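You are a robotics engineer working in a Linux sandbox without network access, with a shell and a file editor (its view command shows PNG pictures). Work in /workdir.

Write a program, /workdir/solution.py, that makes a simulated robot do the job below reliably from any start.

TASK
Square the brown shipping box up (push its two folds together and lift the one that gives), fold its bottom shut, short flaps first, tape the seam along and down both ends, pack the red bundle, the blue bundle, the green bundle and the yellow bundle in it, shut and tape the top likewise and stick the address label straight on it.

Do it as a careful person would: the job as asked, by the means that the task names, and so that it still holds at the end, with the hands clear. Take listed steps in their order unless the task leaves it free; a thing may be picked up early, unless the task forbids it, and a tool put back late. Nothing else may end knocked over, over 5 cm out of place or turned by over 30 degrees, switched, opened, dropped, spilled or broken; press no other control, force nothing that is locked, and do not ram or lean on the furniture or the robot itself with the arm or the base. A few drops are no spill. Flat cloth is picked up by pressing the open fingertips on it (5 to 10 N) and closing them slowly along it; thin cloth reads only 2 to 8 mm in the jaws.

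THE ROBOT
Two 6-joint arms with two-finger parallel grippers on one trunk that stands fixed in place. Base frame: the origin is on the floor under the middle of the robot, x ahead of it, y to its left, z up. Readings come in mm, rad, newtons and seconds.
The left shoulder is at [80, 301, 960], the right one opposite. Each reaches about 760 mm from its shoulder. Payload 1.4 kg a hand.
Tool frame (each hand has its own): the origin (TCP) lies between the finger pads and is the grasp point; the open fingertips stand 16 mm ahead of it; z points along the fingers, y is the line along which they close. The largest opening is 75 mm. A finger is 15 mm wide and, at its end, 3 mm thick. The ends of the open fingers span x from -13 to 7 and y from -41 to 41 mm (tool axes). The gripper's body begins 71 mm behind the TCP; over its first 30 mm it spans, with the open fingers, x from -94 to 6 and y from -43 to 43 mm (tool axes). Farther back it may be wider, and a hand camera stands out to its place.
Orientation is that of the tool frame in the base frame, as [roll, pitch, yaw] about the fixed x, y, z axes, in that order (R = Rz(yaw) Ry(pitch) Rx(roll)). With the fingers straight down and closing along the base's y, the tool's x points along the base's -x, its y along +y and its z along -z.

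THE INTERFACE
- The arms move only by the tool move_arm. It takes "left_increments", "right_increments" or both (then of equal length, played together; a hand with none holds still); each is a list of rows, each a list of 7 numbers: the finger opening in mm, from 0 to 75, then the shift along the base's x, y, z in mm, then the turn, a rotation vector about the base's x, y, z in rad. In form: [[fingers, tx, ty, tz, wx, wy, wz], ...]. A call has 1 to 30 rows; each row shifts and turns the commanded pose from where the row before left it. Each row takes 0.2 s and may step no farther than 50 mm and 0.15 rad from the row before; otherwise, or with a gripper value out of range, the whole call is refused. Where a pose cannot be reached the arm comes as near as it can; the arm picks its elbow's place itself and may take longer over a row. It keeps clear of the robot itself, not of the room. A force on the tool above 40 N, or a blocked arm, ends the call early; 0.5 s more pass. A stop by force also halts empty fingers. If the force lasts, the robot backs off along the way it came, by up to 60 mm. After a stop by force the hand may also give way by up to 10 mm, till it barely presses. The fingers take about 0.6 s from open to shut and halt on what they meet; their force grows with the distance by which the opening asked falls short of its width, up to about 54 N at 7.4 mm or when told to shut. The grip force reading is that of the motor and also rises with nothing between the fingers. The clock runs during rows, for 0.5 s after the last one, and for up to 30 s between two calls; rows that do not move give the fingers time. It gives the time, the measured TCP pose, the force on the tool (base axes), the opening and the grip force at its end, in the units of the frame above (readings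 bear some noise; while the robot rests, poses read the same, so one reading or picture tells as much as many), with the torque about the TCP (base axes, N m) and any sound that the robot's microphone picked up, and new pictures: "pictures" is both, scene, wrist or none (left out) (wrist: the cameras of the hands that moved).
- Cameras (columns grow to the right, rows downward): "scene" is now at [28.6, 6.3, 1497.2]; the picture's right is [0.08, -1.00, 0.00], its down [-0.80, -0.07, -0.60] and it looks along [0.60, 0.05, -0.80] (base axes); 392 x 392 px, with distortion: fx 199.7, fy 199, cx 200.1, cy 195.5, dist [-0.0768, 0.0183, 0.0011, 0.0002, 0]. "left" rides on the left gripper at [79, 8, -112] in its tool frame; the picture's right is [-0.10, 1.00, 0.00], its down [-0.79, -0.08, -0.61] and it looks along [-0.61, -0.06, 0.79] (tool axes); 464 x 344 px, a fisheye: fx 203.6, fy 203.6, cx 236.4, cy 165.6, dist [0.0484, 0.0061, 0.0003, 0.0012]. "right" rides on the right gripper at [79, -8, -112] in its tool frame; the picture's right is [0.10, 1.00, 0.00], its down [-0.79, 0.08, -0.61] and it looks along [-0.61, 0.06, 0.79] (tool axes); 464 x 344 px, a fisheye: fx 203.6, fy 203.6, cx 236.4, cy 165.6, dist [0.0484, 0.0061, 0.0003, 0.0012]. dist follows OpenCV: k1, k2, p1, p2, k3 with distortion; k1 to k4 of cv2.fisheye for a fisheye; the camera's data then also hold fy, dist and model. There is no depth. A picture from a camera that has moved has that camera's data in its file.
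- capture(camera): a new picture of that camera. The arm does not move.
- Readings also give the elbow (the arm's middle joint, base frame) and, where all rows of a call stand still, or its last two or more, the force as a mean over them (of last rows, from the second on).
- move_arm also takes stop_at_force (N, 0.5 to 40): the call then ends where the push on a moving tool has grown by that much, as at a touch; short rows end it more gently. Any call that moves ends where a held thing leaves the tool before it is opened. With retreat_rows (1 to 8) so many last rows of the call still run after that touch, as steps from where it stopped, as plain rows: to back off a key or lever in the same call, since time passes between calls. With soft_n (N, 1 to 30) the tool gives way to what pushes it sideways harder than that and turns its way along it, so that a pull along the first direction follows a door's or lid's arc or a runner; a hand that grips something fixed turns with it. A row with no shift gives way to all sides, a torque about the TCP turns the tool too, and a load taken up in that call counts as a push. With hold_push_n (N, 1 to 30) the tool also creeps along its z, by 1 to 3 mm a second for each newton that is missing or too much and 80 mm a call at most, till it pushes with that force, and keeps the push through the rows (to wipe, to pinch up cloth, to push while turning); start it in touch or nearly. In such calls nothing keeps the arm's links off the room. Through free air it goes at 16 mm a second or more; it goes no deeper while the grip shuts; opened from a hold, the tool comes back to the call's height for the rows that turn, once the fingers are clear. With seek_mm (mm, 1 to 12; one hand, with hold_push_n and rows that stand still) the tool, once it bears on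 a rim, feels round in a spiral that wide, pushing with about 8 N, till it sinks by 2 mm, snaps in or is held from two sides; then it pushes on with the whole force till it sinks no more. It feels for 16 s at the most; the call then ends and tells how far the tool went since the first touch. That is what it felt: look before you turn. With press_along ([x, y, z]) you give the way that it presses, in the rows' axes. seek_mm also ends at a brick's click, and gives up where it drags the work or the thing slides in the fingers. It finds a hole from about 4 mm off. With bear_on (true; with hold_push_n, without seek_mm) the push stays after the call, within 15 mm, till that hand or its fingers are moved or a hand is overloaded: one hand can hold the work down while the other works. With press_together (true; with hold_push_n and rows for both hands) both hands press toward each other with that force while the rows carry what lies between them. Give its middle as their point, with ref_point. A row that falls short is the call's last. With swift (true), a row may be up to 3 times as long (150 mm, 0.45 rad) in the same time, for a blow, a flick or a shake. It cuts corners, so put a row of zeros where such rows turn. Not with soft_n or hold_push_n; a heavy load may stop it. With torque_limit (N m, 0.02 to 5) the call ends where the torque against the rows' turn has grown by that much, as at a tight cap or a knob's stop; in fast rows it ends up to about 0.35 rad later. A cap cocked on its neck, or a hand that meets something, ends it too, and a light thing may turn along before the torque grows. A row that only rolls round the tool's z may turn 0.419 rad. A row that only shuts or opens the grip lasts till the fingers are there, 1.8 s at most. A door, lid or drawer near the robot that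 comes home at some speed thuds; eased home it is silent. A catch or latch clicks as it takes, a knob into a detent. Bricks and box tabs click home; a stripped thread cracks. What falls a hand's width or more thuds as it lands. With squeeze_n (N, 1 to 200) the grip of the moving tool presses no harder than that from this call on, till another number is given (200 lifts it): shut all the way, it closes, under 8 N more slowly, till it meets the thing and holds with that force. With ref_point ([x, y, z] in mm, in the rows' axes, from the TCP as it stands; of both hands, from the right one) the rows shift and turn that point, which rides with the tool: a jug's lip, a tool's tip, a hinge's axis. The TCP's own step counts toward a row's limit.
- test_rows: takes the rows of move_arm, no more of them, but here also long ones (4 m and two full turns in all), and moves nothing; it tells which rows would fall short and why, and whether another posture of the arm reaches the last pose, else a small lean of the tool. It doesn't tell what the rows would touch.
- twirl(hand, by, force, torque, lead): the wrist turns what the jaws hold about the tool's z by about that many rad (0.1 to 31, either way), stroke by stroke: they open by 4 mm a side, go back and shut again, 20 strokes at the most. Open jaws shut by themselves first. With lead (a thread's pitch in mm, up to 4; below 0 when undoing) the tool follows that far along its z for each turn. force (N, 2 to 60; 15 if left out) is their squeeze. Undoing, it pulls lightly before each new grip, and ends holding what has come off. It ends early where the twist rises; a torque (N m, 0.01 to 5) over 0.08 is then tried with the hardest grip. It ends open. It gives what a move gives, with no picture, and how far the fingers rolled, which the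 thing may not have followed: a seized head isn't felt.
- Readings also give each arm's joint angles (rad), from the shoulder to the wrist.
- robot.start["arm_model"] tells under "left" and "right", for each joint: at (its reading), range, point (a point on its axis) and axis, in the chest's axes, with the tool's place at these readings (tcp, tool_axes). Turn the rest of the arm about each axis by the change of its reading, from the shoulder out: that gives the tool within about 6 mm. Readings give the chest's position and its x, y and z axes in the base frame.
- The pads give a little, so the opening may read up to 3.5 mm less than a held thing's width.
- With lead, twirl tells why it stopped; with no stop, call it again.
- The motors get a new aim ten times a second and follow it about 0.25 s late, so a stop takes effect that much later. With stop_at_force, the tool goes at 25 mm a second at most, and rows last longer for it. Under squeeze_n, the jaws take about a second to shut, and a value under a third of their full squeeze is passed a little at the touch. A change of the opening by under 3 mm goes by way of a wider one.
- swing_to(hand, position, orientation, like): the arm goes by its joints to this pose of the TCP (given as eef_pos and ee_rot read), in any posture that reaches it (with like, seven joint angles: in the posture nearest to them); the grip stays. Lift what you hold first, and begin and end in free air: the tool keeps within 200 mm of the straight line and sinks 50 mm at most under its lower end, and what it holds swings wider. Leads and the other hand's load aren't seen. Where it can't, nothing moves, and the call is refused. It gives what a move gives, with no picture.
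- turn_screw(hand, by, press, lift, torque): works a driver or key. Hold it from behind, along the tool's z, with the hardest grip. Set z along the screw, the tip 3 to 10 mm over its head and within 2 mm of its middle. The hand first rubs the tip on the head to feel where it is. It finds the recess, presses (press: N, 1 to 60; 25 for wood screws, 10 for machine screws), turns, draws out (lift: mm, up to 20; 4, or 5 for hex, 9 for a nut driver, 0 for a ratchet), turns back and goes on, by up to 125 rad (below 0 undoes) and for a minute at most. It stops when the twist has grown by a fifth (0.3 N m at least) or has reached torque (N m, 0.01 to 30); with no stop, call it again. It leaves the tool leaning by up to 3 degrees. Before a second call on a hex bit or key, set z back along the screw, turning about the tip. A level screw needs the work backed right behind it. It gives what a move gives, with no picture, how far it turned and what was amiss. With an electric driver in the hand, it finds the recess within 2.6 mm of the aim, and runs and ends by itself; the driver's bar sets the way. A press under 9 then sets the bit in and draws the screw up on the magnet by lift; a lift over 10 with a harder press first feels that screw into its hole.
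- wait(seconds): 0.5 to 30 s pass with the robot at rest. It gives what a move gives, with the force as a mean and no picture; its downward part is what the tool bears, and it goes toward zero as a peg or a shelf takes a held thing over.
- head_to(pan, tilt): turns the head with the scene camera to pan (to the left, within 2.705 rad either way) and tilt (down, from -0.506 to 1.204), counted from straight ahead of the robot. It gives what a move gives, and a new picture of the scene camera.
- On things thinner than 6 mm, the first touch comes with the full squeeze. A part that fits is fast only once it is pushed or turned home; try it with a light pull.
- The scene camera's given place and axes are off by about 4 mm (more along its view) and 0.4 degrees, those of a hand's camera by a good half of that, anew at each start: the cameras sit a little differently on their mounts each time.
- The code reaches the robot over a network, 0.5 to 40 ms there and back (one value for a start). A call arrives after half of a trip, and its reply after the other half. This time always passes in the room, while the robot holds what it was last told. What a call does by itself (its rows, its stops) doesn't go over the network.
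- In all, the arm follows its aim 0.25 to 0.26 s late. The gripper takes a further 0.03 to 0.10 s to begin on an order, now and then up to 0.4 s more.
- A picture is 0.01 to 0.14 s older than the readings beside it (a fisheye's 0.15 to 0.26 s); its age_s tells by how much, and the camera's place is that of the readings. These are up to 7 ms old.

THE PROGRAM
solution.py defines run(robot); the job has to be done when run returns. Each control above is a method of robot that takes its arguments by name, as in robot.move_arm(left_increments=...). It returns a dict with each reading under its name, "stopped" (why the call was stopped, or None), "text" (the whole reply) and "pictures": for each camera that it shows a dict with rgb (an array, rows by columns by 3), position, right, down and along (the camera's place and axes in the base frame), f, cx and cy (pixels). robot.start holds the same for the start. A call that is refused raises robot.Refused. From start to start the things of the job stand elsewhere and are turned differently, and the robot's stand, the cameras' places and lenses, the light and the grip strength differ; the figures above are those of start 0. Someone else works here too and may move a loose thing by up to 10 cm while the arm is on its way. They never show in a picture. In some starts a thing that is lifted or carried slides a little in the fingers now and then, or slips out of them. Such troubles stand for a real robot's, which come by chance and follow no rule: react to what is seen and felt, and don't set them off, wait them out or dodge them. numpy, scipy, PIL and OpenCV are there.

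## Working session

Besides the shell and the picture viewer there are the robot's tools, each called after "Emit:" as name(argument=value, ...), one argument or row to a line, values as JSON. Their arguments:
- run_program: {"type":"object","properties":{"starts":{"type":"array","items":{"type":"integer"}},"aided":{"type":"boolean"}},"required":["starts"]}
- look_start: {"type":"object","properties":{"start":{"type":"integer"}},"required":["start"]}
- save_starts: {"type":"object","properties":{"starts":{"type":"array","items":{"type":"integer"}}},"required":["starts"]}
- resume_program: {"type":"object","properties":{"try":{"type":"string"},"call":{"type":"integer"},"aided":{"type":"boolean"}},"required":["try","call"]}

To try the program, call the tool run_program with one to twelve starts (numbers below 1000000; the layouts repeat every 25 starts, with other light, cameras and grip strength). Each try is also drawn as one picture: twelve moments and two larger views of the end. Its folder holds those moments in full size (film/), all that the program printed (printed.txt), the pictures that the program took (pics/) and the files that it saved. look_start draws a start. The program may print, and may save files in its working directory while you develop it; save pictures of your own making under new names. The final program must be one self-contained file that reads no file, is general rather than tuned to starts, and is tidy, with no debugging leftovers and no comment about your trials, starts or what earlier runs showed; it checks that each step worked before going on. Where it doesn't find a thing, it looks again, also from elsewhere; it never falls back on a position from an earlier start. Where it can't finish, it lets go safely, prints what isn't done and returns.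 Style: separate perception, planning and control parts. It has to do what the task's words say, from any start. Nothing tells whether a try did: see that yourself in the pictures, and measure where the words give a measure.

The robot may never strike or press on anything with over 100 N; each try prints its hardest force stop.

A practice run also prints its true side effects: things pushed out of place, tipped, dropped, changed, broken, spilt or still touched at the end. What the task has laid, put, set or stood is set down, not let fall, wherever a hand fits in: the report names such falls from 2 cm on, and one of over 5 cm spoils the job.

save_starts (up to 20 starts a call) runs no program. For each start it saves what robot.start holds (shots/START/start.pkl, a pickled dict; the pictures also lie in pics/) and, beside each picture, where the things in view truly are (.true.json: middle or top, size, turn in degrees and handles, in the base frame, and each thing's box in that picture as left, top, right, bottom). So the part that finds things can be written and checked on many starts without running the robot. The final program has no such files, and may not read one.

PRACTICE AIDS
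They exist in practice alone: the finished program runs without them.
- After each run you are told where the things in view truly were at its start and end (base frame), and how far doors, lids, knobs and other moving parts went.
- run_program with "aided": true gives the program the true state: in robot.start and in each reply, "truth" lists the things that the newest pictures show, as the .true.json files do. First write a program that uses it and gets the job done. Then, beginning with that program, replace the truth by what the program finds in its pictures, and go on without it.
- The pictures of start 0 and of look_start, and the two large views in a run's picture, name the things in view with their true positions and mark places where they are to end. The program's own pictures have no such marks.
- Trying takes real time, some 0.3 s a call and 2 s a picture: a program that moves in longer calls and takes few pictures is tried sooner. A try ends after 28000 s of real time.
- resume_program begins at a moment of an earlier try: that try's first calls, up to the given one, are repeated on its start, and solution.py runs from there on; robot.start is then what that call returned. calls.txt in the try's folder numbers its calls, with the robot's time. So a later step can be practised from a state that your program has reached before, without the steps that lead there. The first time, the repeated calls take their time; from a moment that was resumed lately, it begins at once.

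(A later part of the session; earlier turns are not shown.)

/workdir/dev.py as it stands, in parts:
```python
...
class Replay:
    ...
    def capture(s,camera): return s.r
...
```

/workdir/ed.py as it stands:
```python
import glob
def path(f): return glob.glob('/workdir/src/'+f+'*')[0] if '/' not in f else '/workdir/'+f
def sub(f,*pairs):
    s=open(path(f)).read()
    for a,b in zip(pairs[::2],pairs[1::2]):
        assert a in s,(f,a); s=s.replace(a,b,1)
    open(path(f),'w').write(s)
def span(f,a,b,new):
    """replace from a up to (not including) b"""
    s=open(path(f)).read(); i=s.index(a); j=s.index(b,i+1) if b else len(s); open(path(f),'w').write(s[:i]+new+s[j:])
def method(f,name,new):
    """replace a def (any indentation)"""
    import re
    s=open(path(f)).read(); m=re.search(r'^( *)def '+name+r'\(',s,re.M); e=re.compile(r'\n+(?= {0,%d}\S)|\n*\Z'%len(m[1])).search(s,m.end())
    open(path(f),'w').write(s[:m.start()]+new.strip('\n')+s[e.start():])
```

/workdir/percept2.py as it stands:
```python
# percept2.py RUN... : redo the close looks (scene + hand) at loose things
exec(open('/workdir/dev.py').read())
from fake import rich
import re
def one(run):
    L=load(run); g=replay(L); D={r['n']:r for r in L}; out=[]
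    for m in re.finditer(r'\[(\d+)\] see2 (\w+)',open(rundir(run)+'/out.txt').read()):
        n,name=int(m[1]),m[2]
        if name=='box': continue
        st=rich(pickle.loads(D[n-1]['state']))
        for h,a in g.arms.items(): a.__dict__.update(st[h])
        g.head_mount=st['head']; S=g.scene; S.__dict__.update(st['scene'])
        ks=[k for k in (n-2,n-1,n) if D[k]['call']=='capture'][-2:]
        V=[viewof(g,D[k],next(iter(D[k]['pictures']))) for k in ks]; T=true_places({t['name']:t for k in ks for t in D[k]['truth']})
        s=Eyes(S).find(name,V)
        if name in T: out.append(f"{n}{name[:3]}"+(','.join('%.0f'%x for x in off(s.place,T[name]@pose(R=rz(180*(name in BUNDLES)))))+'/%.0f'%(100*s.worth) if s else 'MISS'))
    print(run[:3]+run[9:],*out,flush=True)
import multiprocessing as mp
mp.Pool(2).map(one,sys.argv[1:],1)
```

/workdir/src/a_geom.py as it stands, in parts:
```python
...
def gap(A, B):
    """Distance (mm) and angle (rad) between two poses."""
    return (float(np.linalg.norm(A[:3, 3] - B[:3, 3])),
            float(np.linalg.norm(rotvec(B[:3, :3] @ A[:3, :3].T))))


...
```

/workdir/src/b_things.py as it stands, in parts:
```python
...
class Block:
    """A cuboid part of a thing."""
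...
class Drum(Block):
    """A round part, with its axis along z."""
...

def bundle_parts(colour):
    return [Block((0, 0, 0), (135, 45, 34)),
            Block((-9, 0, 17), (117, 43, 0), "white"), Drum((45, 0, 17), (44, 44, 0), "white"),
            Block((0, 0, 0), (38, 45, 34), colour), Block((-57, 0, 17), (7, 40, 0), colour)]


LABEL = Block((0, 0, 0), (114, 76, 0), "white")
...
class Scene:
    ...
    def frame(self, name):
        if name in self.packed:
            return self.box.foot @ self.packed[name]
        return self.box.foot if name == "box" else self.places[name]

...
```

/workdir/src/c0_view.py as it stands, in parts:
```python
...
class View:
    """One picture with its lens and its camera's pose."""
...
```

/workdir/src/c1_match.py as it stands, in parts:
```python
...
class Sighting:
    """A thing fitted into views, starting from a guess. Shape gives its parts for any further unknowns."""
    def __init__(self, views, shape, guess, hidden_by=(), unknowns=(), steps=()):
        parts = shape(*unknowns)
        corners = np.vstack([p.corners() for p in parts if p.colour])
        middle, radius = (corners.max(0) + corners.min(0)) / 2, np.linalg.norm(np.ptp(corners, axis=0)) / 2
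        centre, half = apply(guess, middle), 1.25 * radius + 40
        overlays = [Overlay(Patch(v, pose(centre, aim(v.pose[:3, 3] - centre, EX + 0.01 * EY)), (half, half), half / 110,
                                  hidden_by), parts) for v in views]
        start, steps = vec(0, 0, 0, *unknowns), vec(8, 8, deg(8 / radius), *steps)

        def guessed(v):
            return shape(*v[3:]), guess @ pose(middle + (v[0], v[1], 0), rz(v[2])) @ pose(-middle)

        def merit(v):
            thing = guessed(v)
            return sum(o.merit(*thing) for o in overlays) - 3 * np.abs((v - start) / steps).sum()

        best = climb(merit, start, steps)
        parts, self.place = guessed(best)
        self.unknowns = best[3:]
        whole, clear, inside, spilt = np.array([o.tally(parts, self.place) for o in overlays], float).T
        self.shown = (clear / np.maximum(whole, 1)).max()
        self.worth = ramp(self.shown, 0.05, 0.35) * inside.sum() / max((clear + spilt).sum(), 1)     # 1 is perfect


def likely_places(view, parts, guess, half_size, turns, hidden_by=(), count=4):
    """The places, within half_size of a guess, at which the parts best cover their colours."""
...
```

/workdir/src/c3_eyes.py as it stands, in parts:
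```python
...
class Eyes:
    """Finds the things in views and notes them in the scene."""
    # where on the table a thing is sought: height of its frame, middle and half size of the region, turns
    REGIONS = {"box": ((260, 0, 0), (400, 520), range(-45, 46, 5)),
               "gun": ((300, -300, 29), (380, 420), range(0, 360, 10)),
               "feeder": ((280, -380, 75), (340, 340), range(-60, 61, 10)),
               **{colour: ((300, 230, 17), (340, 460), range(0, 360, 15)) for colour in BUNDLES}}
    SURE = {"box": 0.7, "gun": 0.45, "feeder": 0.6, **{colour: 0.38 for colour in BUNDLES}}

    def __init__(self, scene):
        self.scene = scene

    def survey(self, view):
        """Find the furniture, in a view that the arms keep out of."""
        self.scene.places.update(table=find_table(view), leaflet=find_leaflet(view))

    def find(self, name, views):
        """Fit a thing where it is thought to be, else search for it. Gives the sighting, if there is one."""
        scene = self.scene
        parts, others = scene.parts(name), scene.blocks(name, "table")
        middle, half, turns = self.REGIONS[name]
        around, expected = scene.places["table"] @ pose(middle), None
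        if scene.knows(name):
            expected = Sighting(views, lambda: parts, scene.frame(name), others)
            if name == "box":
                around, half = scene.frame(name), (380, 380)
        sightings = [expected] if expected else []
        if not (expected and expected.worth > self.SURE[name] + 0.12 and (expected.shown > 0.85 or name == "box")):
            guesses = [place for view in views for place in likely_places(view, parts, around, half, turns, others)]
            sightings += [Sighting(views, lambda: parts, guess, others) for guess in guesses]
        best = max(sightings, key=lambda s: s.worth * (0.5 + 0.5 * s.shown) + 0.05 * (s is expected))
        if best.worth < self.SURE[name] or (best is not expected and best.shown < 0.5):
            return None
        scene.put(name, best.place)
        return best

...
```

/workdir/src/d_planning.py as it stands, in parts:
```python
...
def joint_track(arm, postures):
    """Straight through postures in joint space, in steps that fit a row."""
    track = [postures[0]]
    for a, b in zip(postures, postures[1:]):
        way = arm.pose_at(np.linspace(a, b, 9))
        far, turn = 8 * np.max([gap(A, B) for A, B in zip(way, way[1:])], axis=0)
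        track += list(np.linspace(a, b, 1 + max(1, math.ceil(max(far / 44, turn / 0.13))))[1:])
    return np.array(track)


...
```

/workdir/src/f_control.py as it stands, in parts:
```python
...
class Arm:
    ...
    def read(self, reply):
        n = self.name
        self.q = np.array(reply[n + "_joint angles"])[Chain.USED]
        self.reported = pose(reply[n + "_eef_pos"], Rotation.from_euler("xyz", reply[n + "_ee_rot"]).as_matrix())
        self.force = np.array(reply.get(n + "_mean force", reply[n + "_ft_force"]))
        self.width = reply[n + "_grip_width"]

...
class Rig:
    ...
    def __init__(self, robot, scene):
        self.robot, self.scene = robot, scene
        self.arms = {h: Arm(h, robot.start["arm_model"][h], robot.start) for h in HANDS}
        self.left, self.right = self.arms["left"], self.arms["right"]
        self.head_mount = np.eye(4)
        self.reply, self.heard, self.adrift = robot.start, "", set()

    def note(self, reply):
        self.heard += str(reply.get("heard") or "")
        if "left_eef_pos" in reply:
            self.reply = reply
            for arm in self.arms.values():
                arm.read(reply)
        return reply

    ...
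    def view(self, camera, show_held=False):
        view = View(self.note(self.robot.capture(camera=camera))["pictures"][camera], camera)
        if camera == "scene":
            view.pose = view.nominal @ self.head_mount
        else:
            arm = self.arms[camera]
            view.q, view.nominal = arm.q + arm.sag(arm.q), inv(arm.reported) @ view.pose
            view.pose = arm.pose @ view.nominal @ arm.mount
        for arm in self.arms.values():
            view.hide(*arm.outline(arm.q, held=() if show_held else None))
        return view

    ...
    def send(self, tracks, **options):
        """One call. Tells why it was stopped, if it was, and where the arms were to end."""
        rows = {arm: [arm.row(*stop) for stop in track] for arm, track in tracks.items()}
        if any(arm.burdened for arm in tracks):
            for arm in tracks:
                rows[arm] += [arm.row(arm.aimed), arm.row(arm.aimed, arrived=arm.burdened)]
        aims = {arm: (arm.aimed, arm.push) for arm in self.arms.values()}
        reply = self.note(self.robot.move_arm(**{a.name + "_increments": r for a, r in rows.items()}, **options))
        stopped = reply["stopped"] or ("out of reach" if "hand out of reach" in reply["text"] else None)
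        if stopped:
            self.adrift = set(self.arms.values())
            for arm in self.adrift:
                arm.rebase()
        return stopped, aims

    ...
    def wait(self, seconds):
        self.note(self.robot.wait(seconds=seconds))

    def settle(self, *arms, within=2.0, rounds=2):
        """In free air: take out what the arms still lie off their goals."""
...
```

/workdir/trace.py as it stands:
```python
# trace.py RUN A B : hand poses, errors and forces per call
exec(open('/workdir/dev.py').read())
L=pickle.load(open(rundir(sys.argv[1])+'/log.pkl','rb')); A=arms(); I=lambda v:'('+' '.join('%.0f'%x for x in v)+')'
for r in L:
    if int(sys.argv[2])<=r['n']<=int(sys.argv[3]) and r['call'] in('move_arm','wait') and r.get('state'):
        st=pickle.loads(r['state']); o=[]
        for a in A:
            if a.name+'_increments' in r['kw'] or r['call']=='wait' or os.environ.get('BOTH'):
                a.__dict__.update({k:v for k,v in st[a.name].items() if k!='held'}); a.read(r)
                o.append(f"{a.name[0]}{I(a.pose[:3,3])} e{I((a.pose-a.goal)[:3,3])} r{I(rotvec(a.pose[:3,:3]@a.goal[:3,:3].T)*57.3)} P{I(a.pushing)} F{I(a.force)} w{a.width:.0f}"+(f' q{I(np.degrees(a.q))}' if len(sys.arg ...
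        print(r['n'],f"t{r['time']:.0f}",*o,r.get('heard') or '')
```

View /workdir/tmp/a.png

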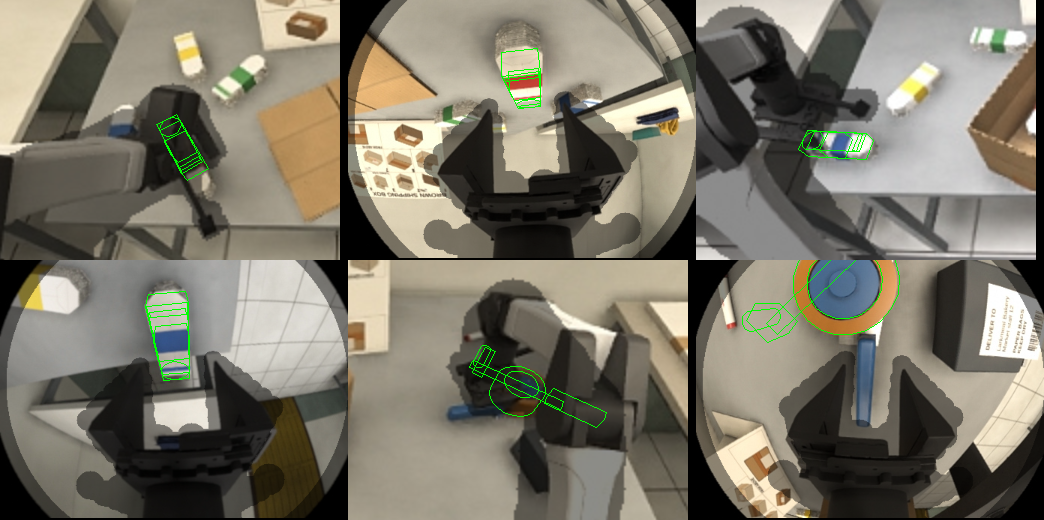

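```bash
cd /workdir; cat > tmp/e.py <<'EOF'
exec(open('/workdir/ed.py').read())
method('b_','bundle_parts','''
def bundle_parts(colour):
    return [Block((0, 0, 0), (135, 45, 34)), *(Block((0, y, 0), (38, 0, 34), colour) for y in (-22.5, 22.5)),
            Block((-9, 0, 17), (117, 43, 0), "white"), Drum((45, 0, 17), (44, 44, 0), "white"),
            Block((0, 0, 17), (38, 45, 0), colour), Block((-57, 0, 17), (7, 40, 0), colour)]
''')
sub('c1','''        self.shown = (clear''','''        self.area = inside.sum()
        self.shown = (clear''')
sub('c3','s.worth * (0.5 + 0.5 * s.shown) + 0.05 * (s is expected))','s.worth ** 2 * s.area * (1.2 if s is expected else 1))')
EOF
python3 tmp/e.py; R="053_start0 053_start2 053_start8 052_start10 052_start7 053_start6"; python3 percept2.py $R;  python3 fit.py 053_start8:395:2:red
```

```text
0530 31gun-8,6,-1/77 48red-6,2,-3/71 51red-7,5,2/75 163gun-4,6,0/56 211gun2,6,0/75 283red-4,3,-0/71 308blu-4,2,-177/70 335gre-3,3,-3/78 350gre-4,4,0/79 364gre-8,-2,-2/76 367gre-16,-4,-0/64 391yel-2,4,-0/69
0532 31gun3,2,-2/75 50red7,5,-1/71 69blu10,1,-2/60 89gre9,5,2/58 202gun0,5,1/59 249gun7,2,-0/74 324red4,3,0/67 327red-2,3,0/74 330red23,8,0/56 333red-8,2,-1/69 340red5,4,-1/67 343red-6,3,0/72 346red30,10,-2/51 349red-5,-1,0/44 356red3,3,-0/65 359red-5,3,-1/72 362red25,9,-1/54 365red-15,-1,1/60
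0538 31gun1,3,-2/69 47red14,1,0/77 65gre3,-2,-2/75 176gun154,-206,-157/83 224gun4,6,1/76 275gun0,-4,-1/69 395red8,2,-1/82 404red6,2,2/81 413red3,0,2/82 422red12,6,1/79 435red7,0,0/82 444red9,3,-1/80 453red8,2,0/82 462red11,7,2/79 475red6,3,1/80 484red6,1,-1/83 493red4,0,2/82 502red3,0,0/83
05210 32gun-5,1,-1/76 54red4,2,1/78 176gun-2,-248,148/75 231gun-19,-236,131/78 329red4,5,-1/78 356blu4,2,-1/86 382gre4,1,1/68 408yel3,1,-1/77 416yel2,1,-3/77 438yel7,0,-2/75
0536 31gun-8,1,-0/69 48red-7,4,-1/66 69blu-0,1,-1/55 88yel-10,2,1/77
0527 33gun-6,7,-1/75 49red0,2,-3/74 221gun-5,5,-2/67 327red2,6,-2/79 349blu2,6,-1/75 372gre-0,4,-0/74 397yel-4,5,-0/82
053_start8:395:2:red True [549.9  387.91] -138 -> [558.98 398.76] -138 worth 0.82 shown 1.00 true yaw 154.0
```

```bash
cd /workdir; cat > tmp/e.py <<'EOF'
exec(open('/workdir/ed.py').read())
sub('c1','''        self.area = inside.sum()
''','')
span('c3','        sightings = [expected] if expected else []','        if best.worth <','''        sightings = [expected] if expected else []
        confirmed = expected and expected.worth > self.SURE[name] + 0.12 and (
            name == "box" or expected.shown > 0.6 and gap(expected.place, scene.frame(name))[0] < 25)
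        if not confirmed:
            guesses = [place for view in views for place in likely_places(view, parts, around, half, turns, others)]
            sightings += [Sighting(views, lambda: parts, guess, others) for guess in guesses]
        best = max(sightings, key=lambda s: s.worth * (0.5 + 0.5 * s.shown) + 0.08 * (s is expected))
''')
sub('c3','colour: 0.38 for','colour: 0.42 for')
sub('f_','''        view = View(self.note(self.robot.capture(''','''        if camera != "scene" and not self.rested:       # its pictures come late, and would show the arm still swinging
            self.wait(0.5)
        view = View(self.note(self.robot.capture(''',
'''self.reply, self.heard, self.adrift = robot.start, "", set()''','''self.reply, self.heard, self.adrift, self.rested = robot.start, "", set(), True''',
'''        self.note(self.robot.wait(seconds=seconds))
''','''        self.note(self.robot.wait(seconds=seconds))
        self.rested = True
''','''        stopped = reply["stopped"] or''','''        self.rested = False
        stopped = reply["stopped"] or''')
sub('d_','''max(1, math.ceil(max(far / 44, turn / 0.13))))[1:])''','''math.ceil(max(1, far / 44, turn / 0.13, *np.abs(b - a) / 0.16)))[1:])''')
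EOF
python3 tmp/e.py; python3 percept2.py 053_start8 052_start10; sed -n '/== 11/,$p' runs/053_start0/out.txt | grep -v "stops so" | cut -c1-150 | head -12; python3 trace.py 053_start0 414 430;  sed -n '/== 5/,/== 6/p' runs/053_start8/out.txt | grep -v "stops so\|rip" | cut -c1-150 | head -22; python3 trace.py 053_start8 196 212 q
```

```text
05210 32gun-5,1,-1/76 54red4,2,1/78 176gun-0,4,1/72 231gun0,3,-0/73 329red4,5,-1/78 356blu4,2,-1/86 382gre4,1,1/68 408yel3,1,-1/77 416yel2,1,-3/77 438yel7,0,-2/75
0538 31gun1,3,-2/69 47red14,1,0/77 65gre3,-2,-2/75 176gun6,6,1/78 224gun4,6,1/76 275gun0,-4,-1/69 395red8,2,-1/82 404red6,2,2/81 413red3,0,2/82 422red12,6,1/79 435red7,0,0/82 444red9,3,-1/80 453red8,2,0/82 462red11,7,2/79 475red6,3,1/80 484red6,1,-1/83 493red4,0,2/82 502red3,0,0/83
== 11 folding the top shut [411] t=652
[412] see1 box [439  79] -24 moved2 err[-6 -2  3] kt6 fb90 lb90 lw88 tilt90
[413] see1 box [440  80] -24 moved1 err[-6 -1  3] kt6 fb90 lb90 lw88 tilt90
[415] see1 box [441  85] -27 moved5 err[-5  4  0] kb90 kt6 fb90 rb90 tilt90
[423] see1 box [438  17] -86 moved8 err[-3 -1  0] kb90 kt6 fb90 lb90 rb90 tilt90
[425] see1 box [437  16] -86 moved2 err[-5 -2  0] kb90 kt6 lb90 lw88 rb90 tilt90
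  [428] STOP stopped in row 28 (left hand): the arm was blocked (hand on something outside); the commanded pose is now the measured one
  [428] ! stopped in row 28 (left hand): the arm was blocked (hand on something outside); the commanded pose is now the measured one
Trying again: the robot stopped a move (stopped in row 28 (left hand): the arm was blocked (hand on something outside); the commanded pose is now the 
[434] see1 box [491  14] -109 moved55  tilt90
[435] see1 box [492  14] -108 moved1  tilt90
Trying again: there is no room or reach to turn the box by a flap.
414 t657 l(330 133 964) e(2 2 0) r(0 0 -0) P(0 0 0) F(3 -1 1) w70 
416 t658 l(333 142 964) e(1 1 0) r(0 0 1) P(0 0 0) F(3 -2 2) w70 
417 t660 l(333 142 905) e(0 1 1) r(0 -0 -0) P(0 0 0) F(-0 0 1) w70 
418 t662 l(334 142 904) e(1 1 0) r(0 -0 0) P(0 0 0) F(-1 0 2) w3 
419 t663 l(334 142 904) e(1 1 0) r(0 -0 0) P(0 0 0) F(-2 0 3) w3 
420 t667 l(432 145 904) e(2 -2 -0) r(-1 -0 1) P(0 0 0) F(-4 1 -1) w3 
421 t669 l(432 146 904) e(2 -1 -0) r(-0 -0 -0) P(0 0 0) F(-3 1 -1) w70 
422 t670 l(426 144 963) e(10 -2 6) r(-1 -2 -0) P(0 0 0) F(-1 1 -1) w70 
424 t675 l(424 196 896) e(-2 2 -2) r(-0 1 -0) P(0 0 0) F(3 2 -0) w0 r(421 -163 896) e(-2 -0 -2) r(-1 0 -0) P(0 0 0) F(0 1 1) w0 
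426 t676 l(425 196 896) e(0 2 -2) r(-0 0 0) P(0 0 0) F(4 3 -1) w0 r(422 -162 898) e(1 1 -1) r(-0 -1 0) P(0 0 0) F(2 0 0) w0 
427 t677 l(425 195 898) e(0 1 -1) r(-0 -0 0) P(0 0 0) F(3 2 -1) w0 
428 t683 l(508 165 900) e(0 0 0) r(0 0 0) P(0 0 0) F(-8 19 30) w0 r(415 -118 873) e(0 0 0) r(0 0 0) P(0 0 0) F(-10 -22 24) w0 
429 t684 l(516 166 904) e(8 1 4) r(-0 -2 0) P(0 0 0) F(1 2 2) w14 r(412 -120 873) e(-4 -2 1) r(-0 1 -0) P(0 0 0) F(-2 -3 4) w14 
430 t686 l(501 213 912) e(-7 -6 -15) r(-1 2 -1) P(0 0 0) F(0 0 -1) w14 r(419 -117 927) e(4 1 -6) r(0 -0 -0) P(0 0 0) F(1 0 -2) w14 
== 5 taping the bottom [168] t=276
[170] see1 box [450  44] -25 moved17  tilt90
[171] tape .........#######..........
[172] see1 box [450  43] -26 moved0  tilt90
[176] see2 gun [ 558 -364] -78 moved11 err[6 6 1] 
[185] see1 box [450  43] -26 moved0 err[ 4 -7  0] kb53 fb34 lb93 lw88 rb89 tilt90
[187] see1 box [450  44] -26 moved1 err[ 4 -6  0] kb53 fb34 lb93 lw88 rb89 tilt90
[190] see1 box [450  46] -25 moved1 err[ 3 -6  1] kb90 fb87 lb93 lw88 rb90 tilt90
  [203] ! heard: snap
  [207] ! heard: snap
Trying again: the left arm can't reach [ 480.  157. 1004.].
[218] see1 box [450  44] -25 moved2  tilt90
[219] tape ##.....................###
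[220] see1 box [450  43] -26 moved0  tilt90
[221] see1 gun [ 295 -199] -64 moved4 err[ 2 -1 -1] 
[224] see2 gun [ 297 -192] -62 moved7 err[4 6 1] 
[233] see1 box [450  43] -26 moved0 err[ 4 -7  0] kb90 fb90 lb93 lw89 tilt90
[235] see1 box [450  44] -25 moved1 err[ 4 -6  1] kb90 kt7 fb90 lb93 lw89 tilt90
[240] see1 box [457  40] -25 moved8 err[ 4 -5  1] kb90 kt7 fb90 lb93 lw89 tilt90
  [254] ! heard: snap
  [257] ! heard: snap
Trying again: the left arm can't reach [ 487.  151. 1004.].
196 t317 r(594 -11 1076) e(-0 3 -3) r(0 1 0) P(-6 3 0) F(7 -2 -2) w22 q(18 33 70 5 46 -14) rip
197 t320 r(596 -14 1105) e(2 -0 -3) r(-0 1 -1) P(0 0 0) F(3 1 -2) w22 q(18 33 63 12 47 -14) rip
198 t325 r(470 43 1104) e(-5 1 -14) r(-1 3 0) P(0 0 -6) F(1 0 0) w22 q(37 7 102 -6 70 -38) rip
199 t328 r(431 61 1104) e(2 -2 -13) r(-1 2 -1) P(0 0 -6) F(1 0 0) w22 q(43 3 107 -7 78 -36) 
200 t331 l(382 215 983) e(5 -0 2) r(0 -1 1) P(0 0 0) F(-2 -0 -2) w75 q(5 -6 116 40 63 -34) 
201 t333 l(483 118 971) e(3 1 -3) r(1 -0 1) P(0 0 0) F(-5 0 -2) w45 q(9 40 61 76 36 -80) 
202 t336 l(481 117 938) e(1 0 -7) r(1 0 -0) P(0 0 -17) F(2 1 17) w45 q(9 40 68 70 36 -81) 
203 t343 r(256 143 1084) e(1 -3 -11) r(-2 1 -1) P(0 0 -6) F(0 -1 -1) w22 q(78 0 118 -17 113 -43) snap
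204 t347 r(198 174 1064) e(-3 2 1) r(0 0 0) P(0 0 0) F(-0 -0 -3) w22 q(88 7 118 -26 123 -44) 
205 t350 r(219 163 1061) e(5 -2 -2) r(-1 -1 -1) P(6 -3 0) F(-3 2 -3) w22 q(85 6 120 -26 122 -46) rip
206 t353 r(213 166 1017) e(-1 1 0) r(-0 -0 -0) P(0 0 0) F(-1 -1 -2) w22 q(85 10 125 -37 121 -45) rip
207 t357 r(159 43 1067) e(-0 2 2) r(0 0 -0) P(0 0 0) F(1 1 -3) w22 q(93 -27 141 -12 126 -27) snap
208 t359 l(481 113 941) e(1 -4 -3) r(-1 0 -0) P(0 0 0) F(-2 0 1) w59 q(10 40 68 70 35 -81) r(159 42 1065) e(-0 1 -1) r(-0 0 -1) P(0 0 0) F(-0 0 -3) w22 q(93 -27 141 -12 127 -27) 
209 t361 l(482 112 1006) e(2 -4 2) r(-1 -0 -0) P(0 0 0) F(-6 -0 -2) w59 q(10 41 51 85 35 -81) r(159 42 1126) e(-0 1 0) r(1 1 -0) P(0 0 0) F(-0 -0 -3) w22 q(93 -28 128 2 126 -27) 
210 t375 r(308 -227 837) e(-2 -0 1) r(-0 0 -0) P(0 0 0) F(1 2 -3) w22 q(34 8 134 41 104 -83) 
211 t376 r(308 -227 836) e(-2 -0 -0) r(-0 0 0) P(0 0 0) F(-0 1 -3) w22 q(34 8 134 41 104 -84) 
212 t378 r(308 -228 836) e(-2 -1 -1) r(-0 0 0) P(0 0 0) F(-1 1 -3) w22 q(34 8 134 41 104 -84) 
```

```bash
cd /workdir; ls; wc src/*.py
```

```text
bak
brief.py
dev.py
dry.py
ed.py
exp
fake.py
fake_eyes.py
fit.py
fk.sh
flapsat.py
jerr.py
mk.py
old
out.sh
outs.sh
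p_.py
percept.py
percept2.py
pics
runs
shots
show.py
solution.py
src
start0
tmp
trace.py
zoom.py
   186    948   6684 src/a_geom.py
   181   1177   8600 src/b_things.py
   128    792   6196 src/c0_view.py
   149    930   7406 src/c1_match.py
    97    694   5635 src/c2_calib.py
    90    565   4811 src/c3_eyes.py
   155    900   6991 src/d_planning.py
   160   1112   9010 src/e0_handling.py
   108    837   6407 src/e1_box.py
   163   1253   9688 src/e2_top.py
   251   1470  12718 src/f_control.py
   180    798   8198 src/g0_handling.py
   403   2096  20445 src/g1_job.py
  2251  13572 112789 total
```

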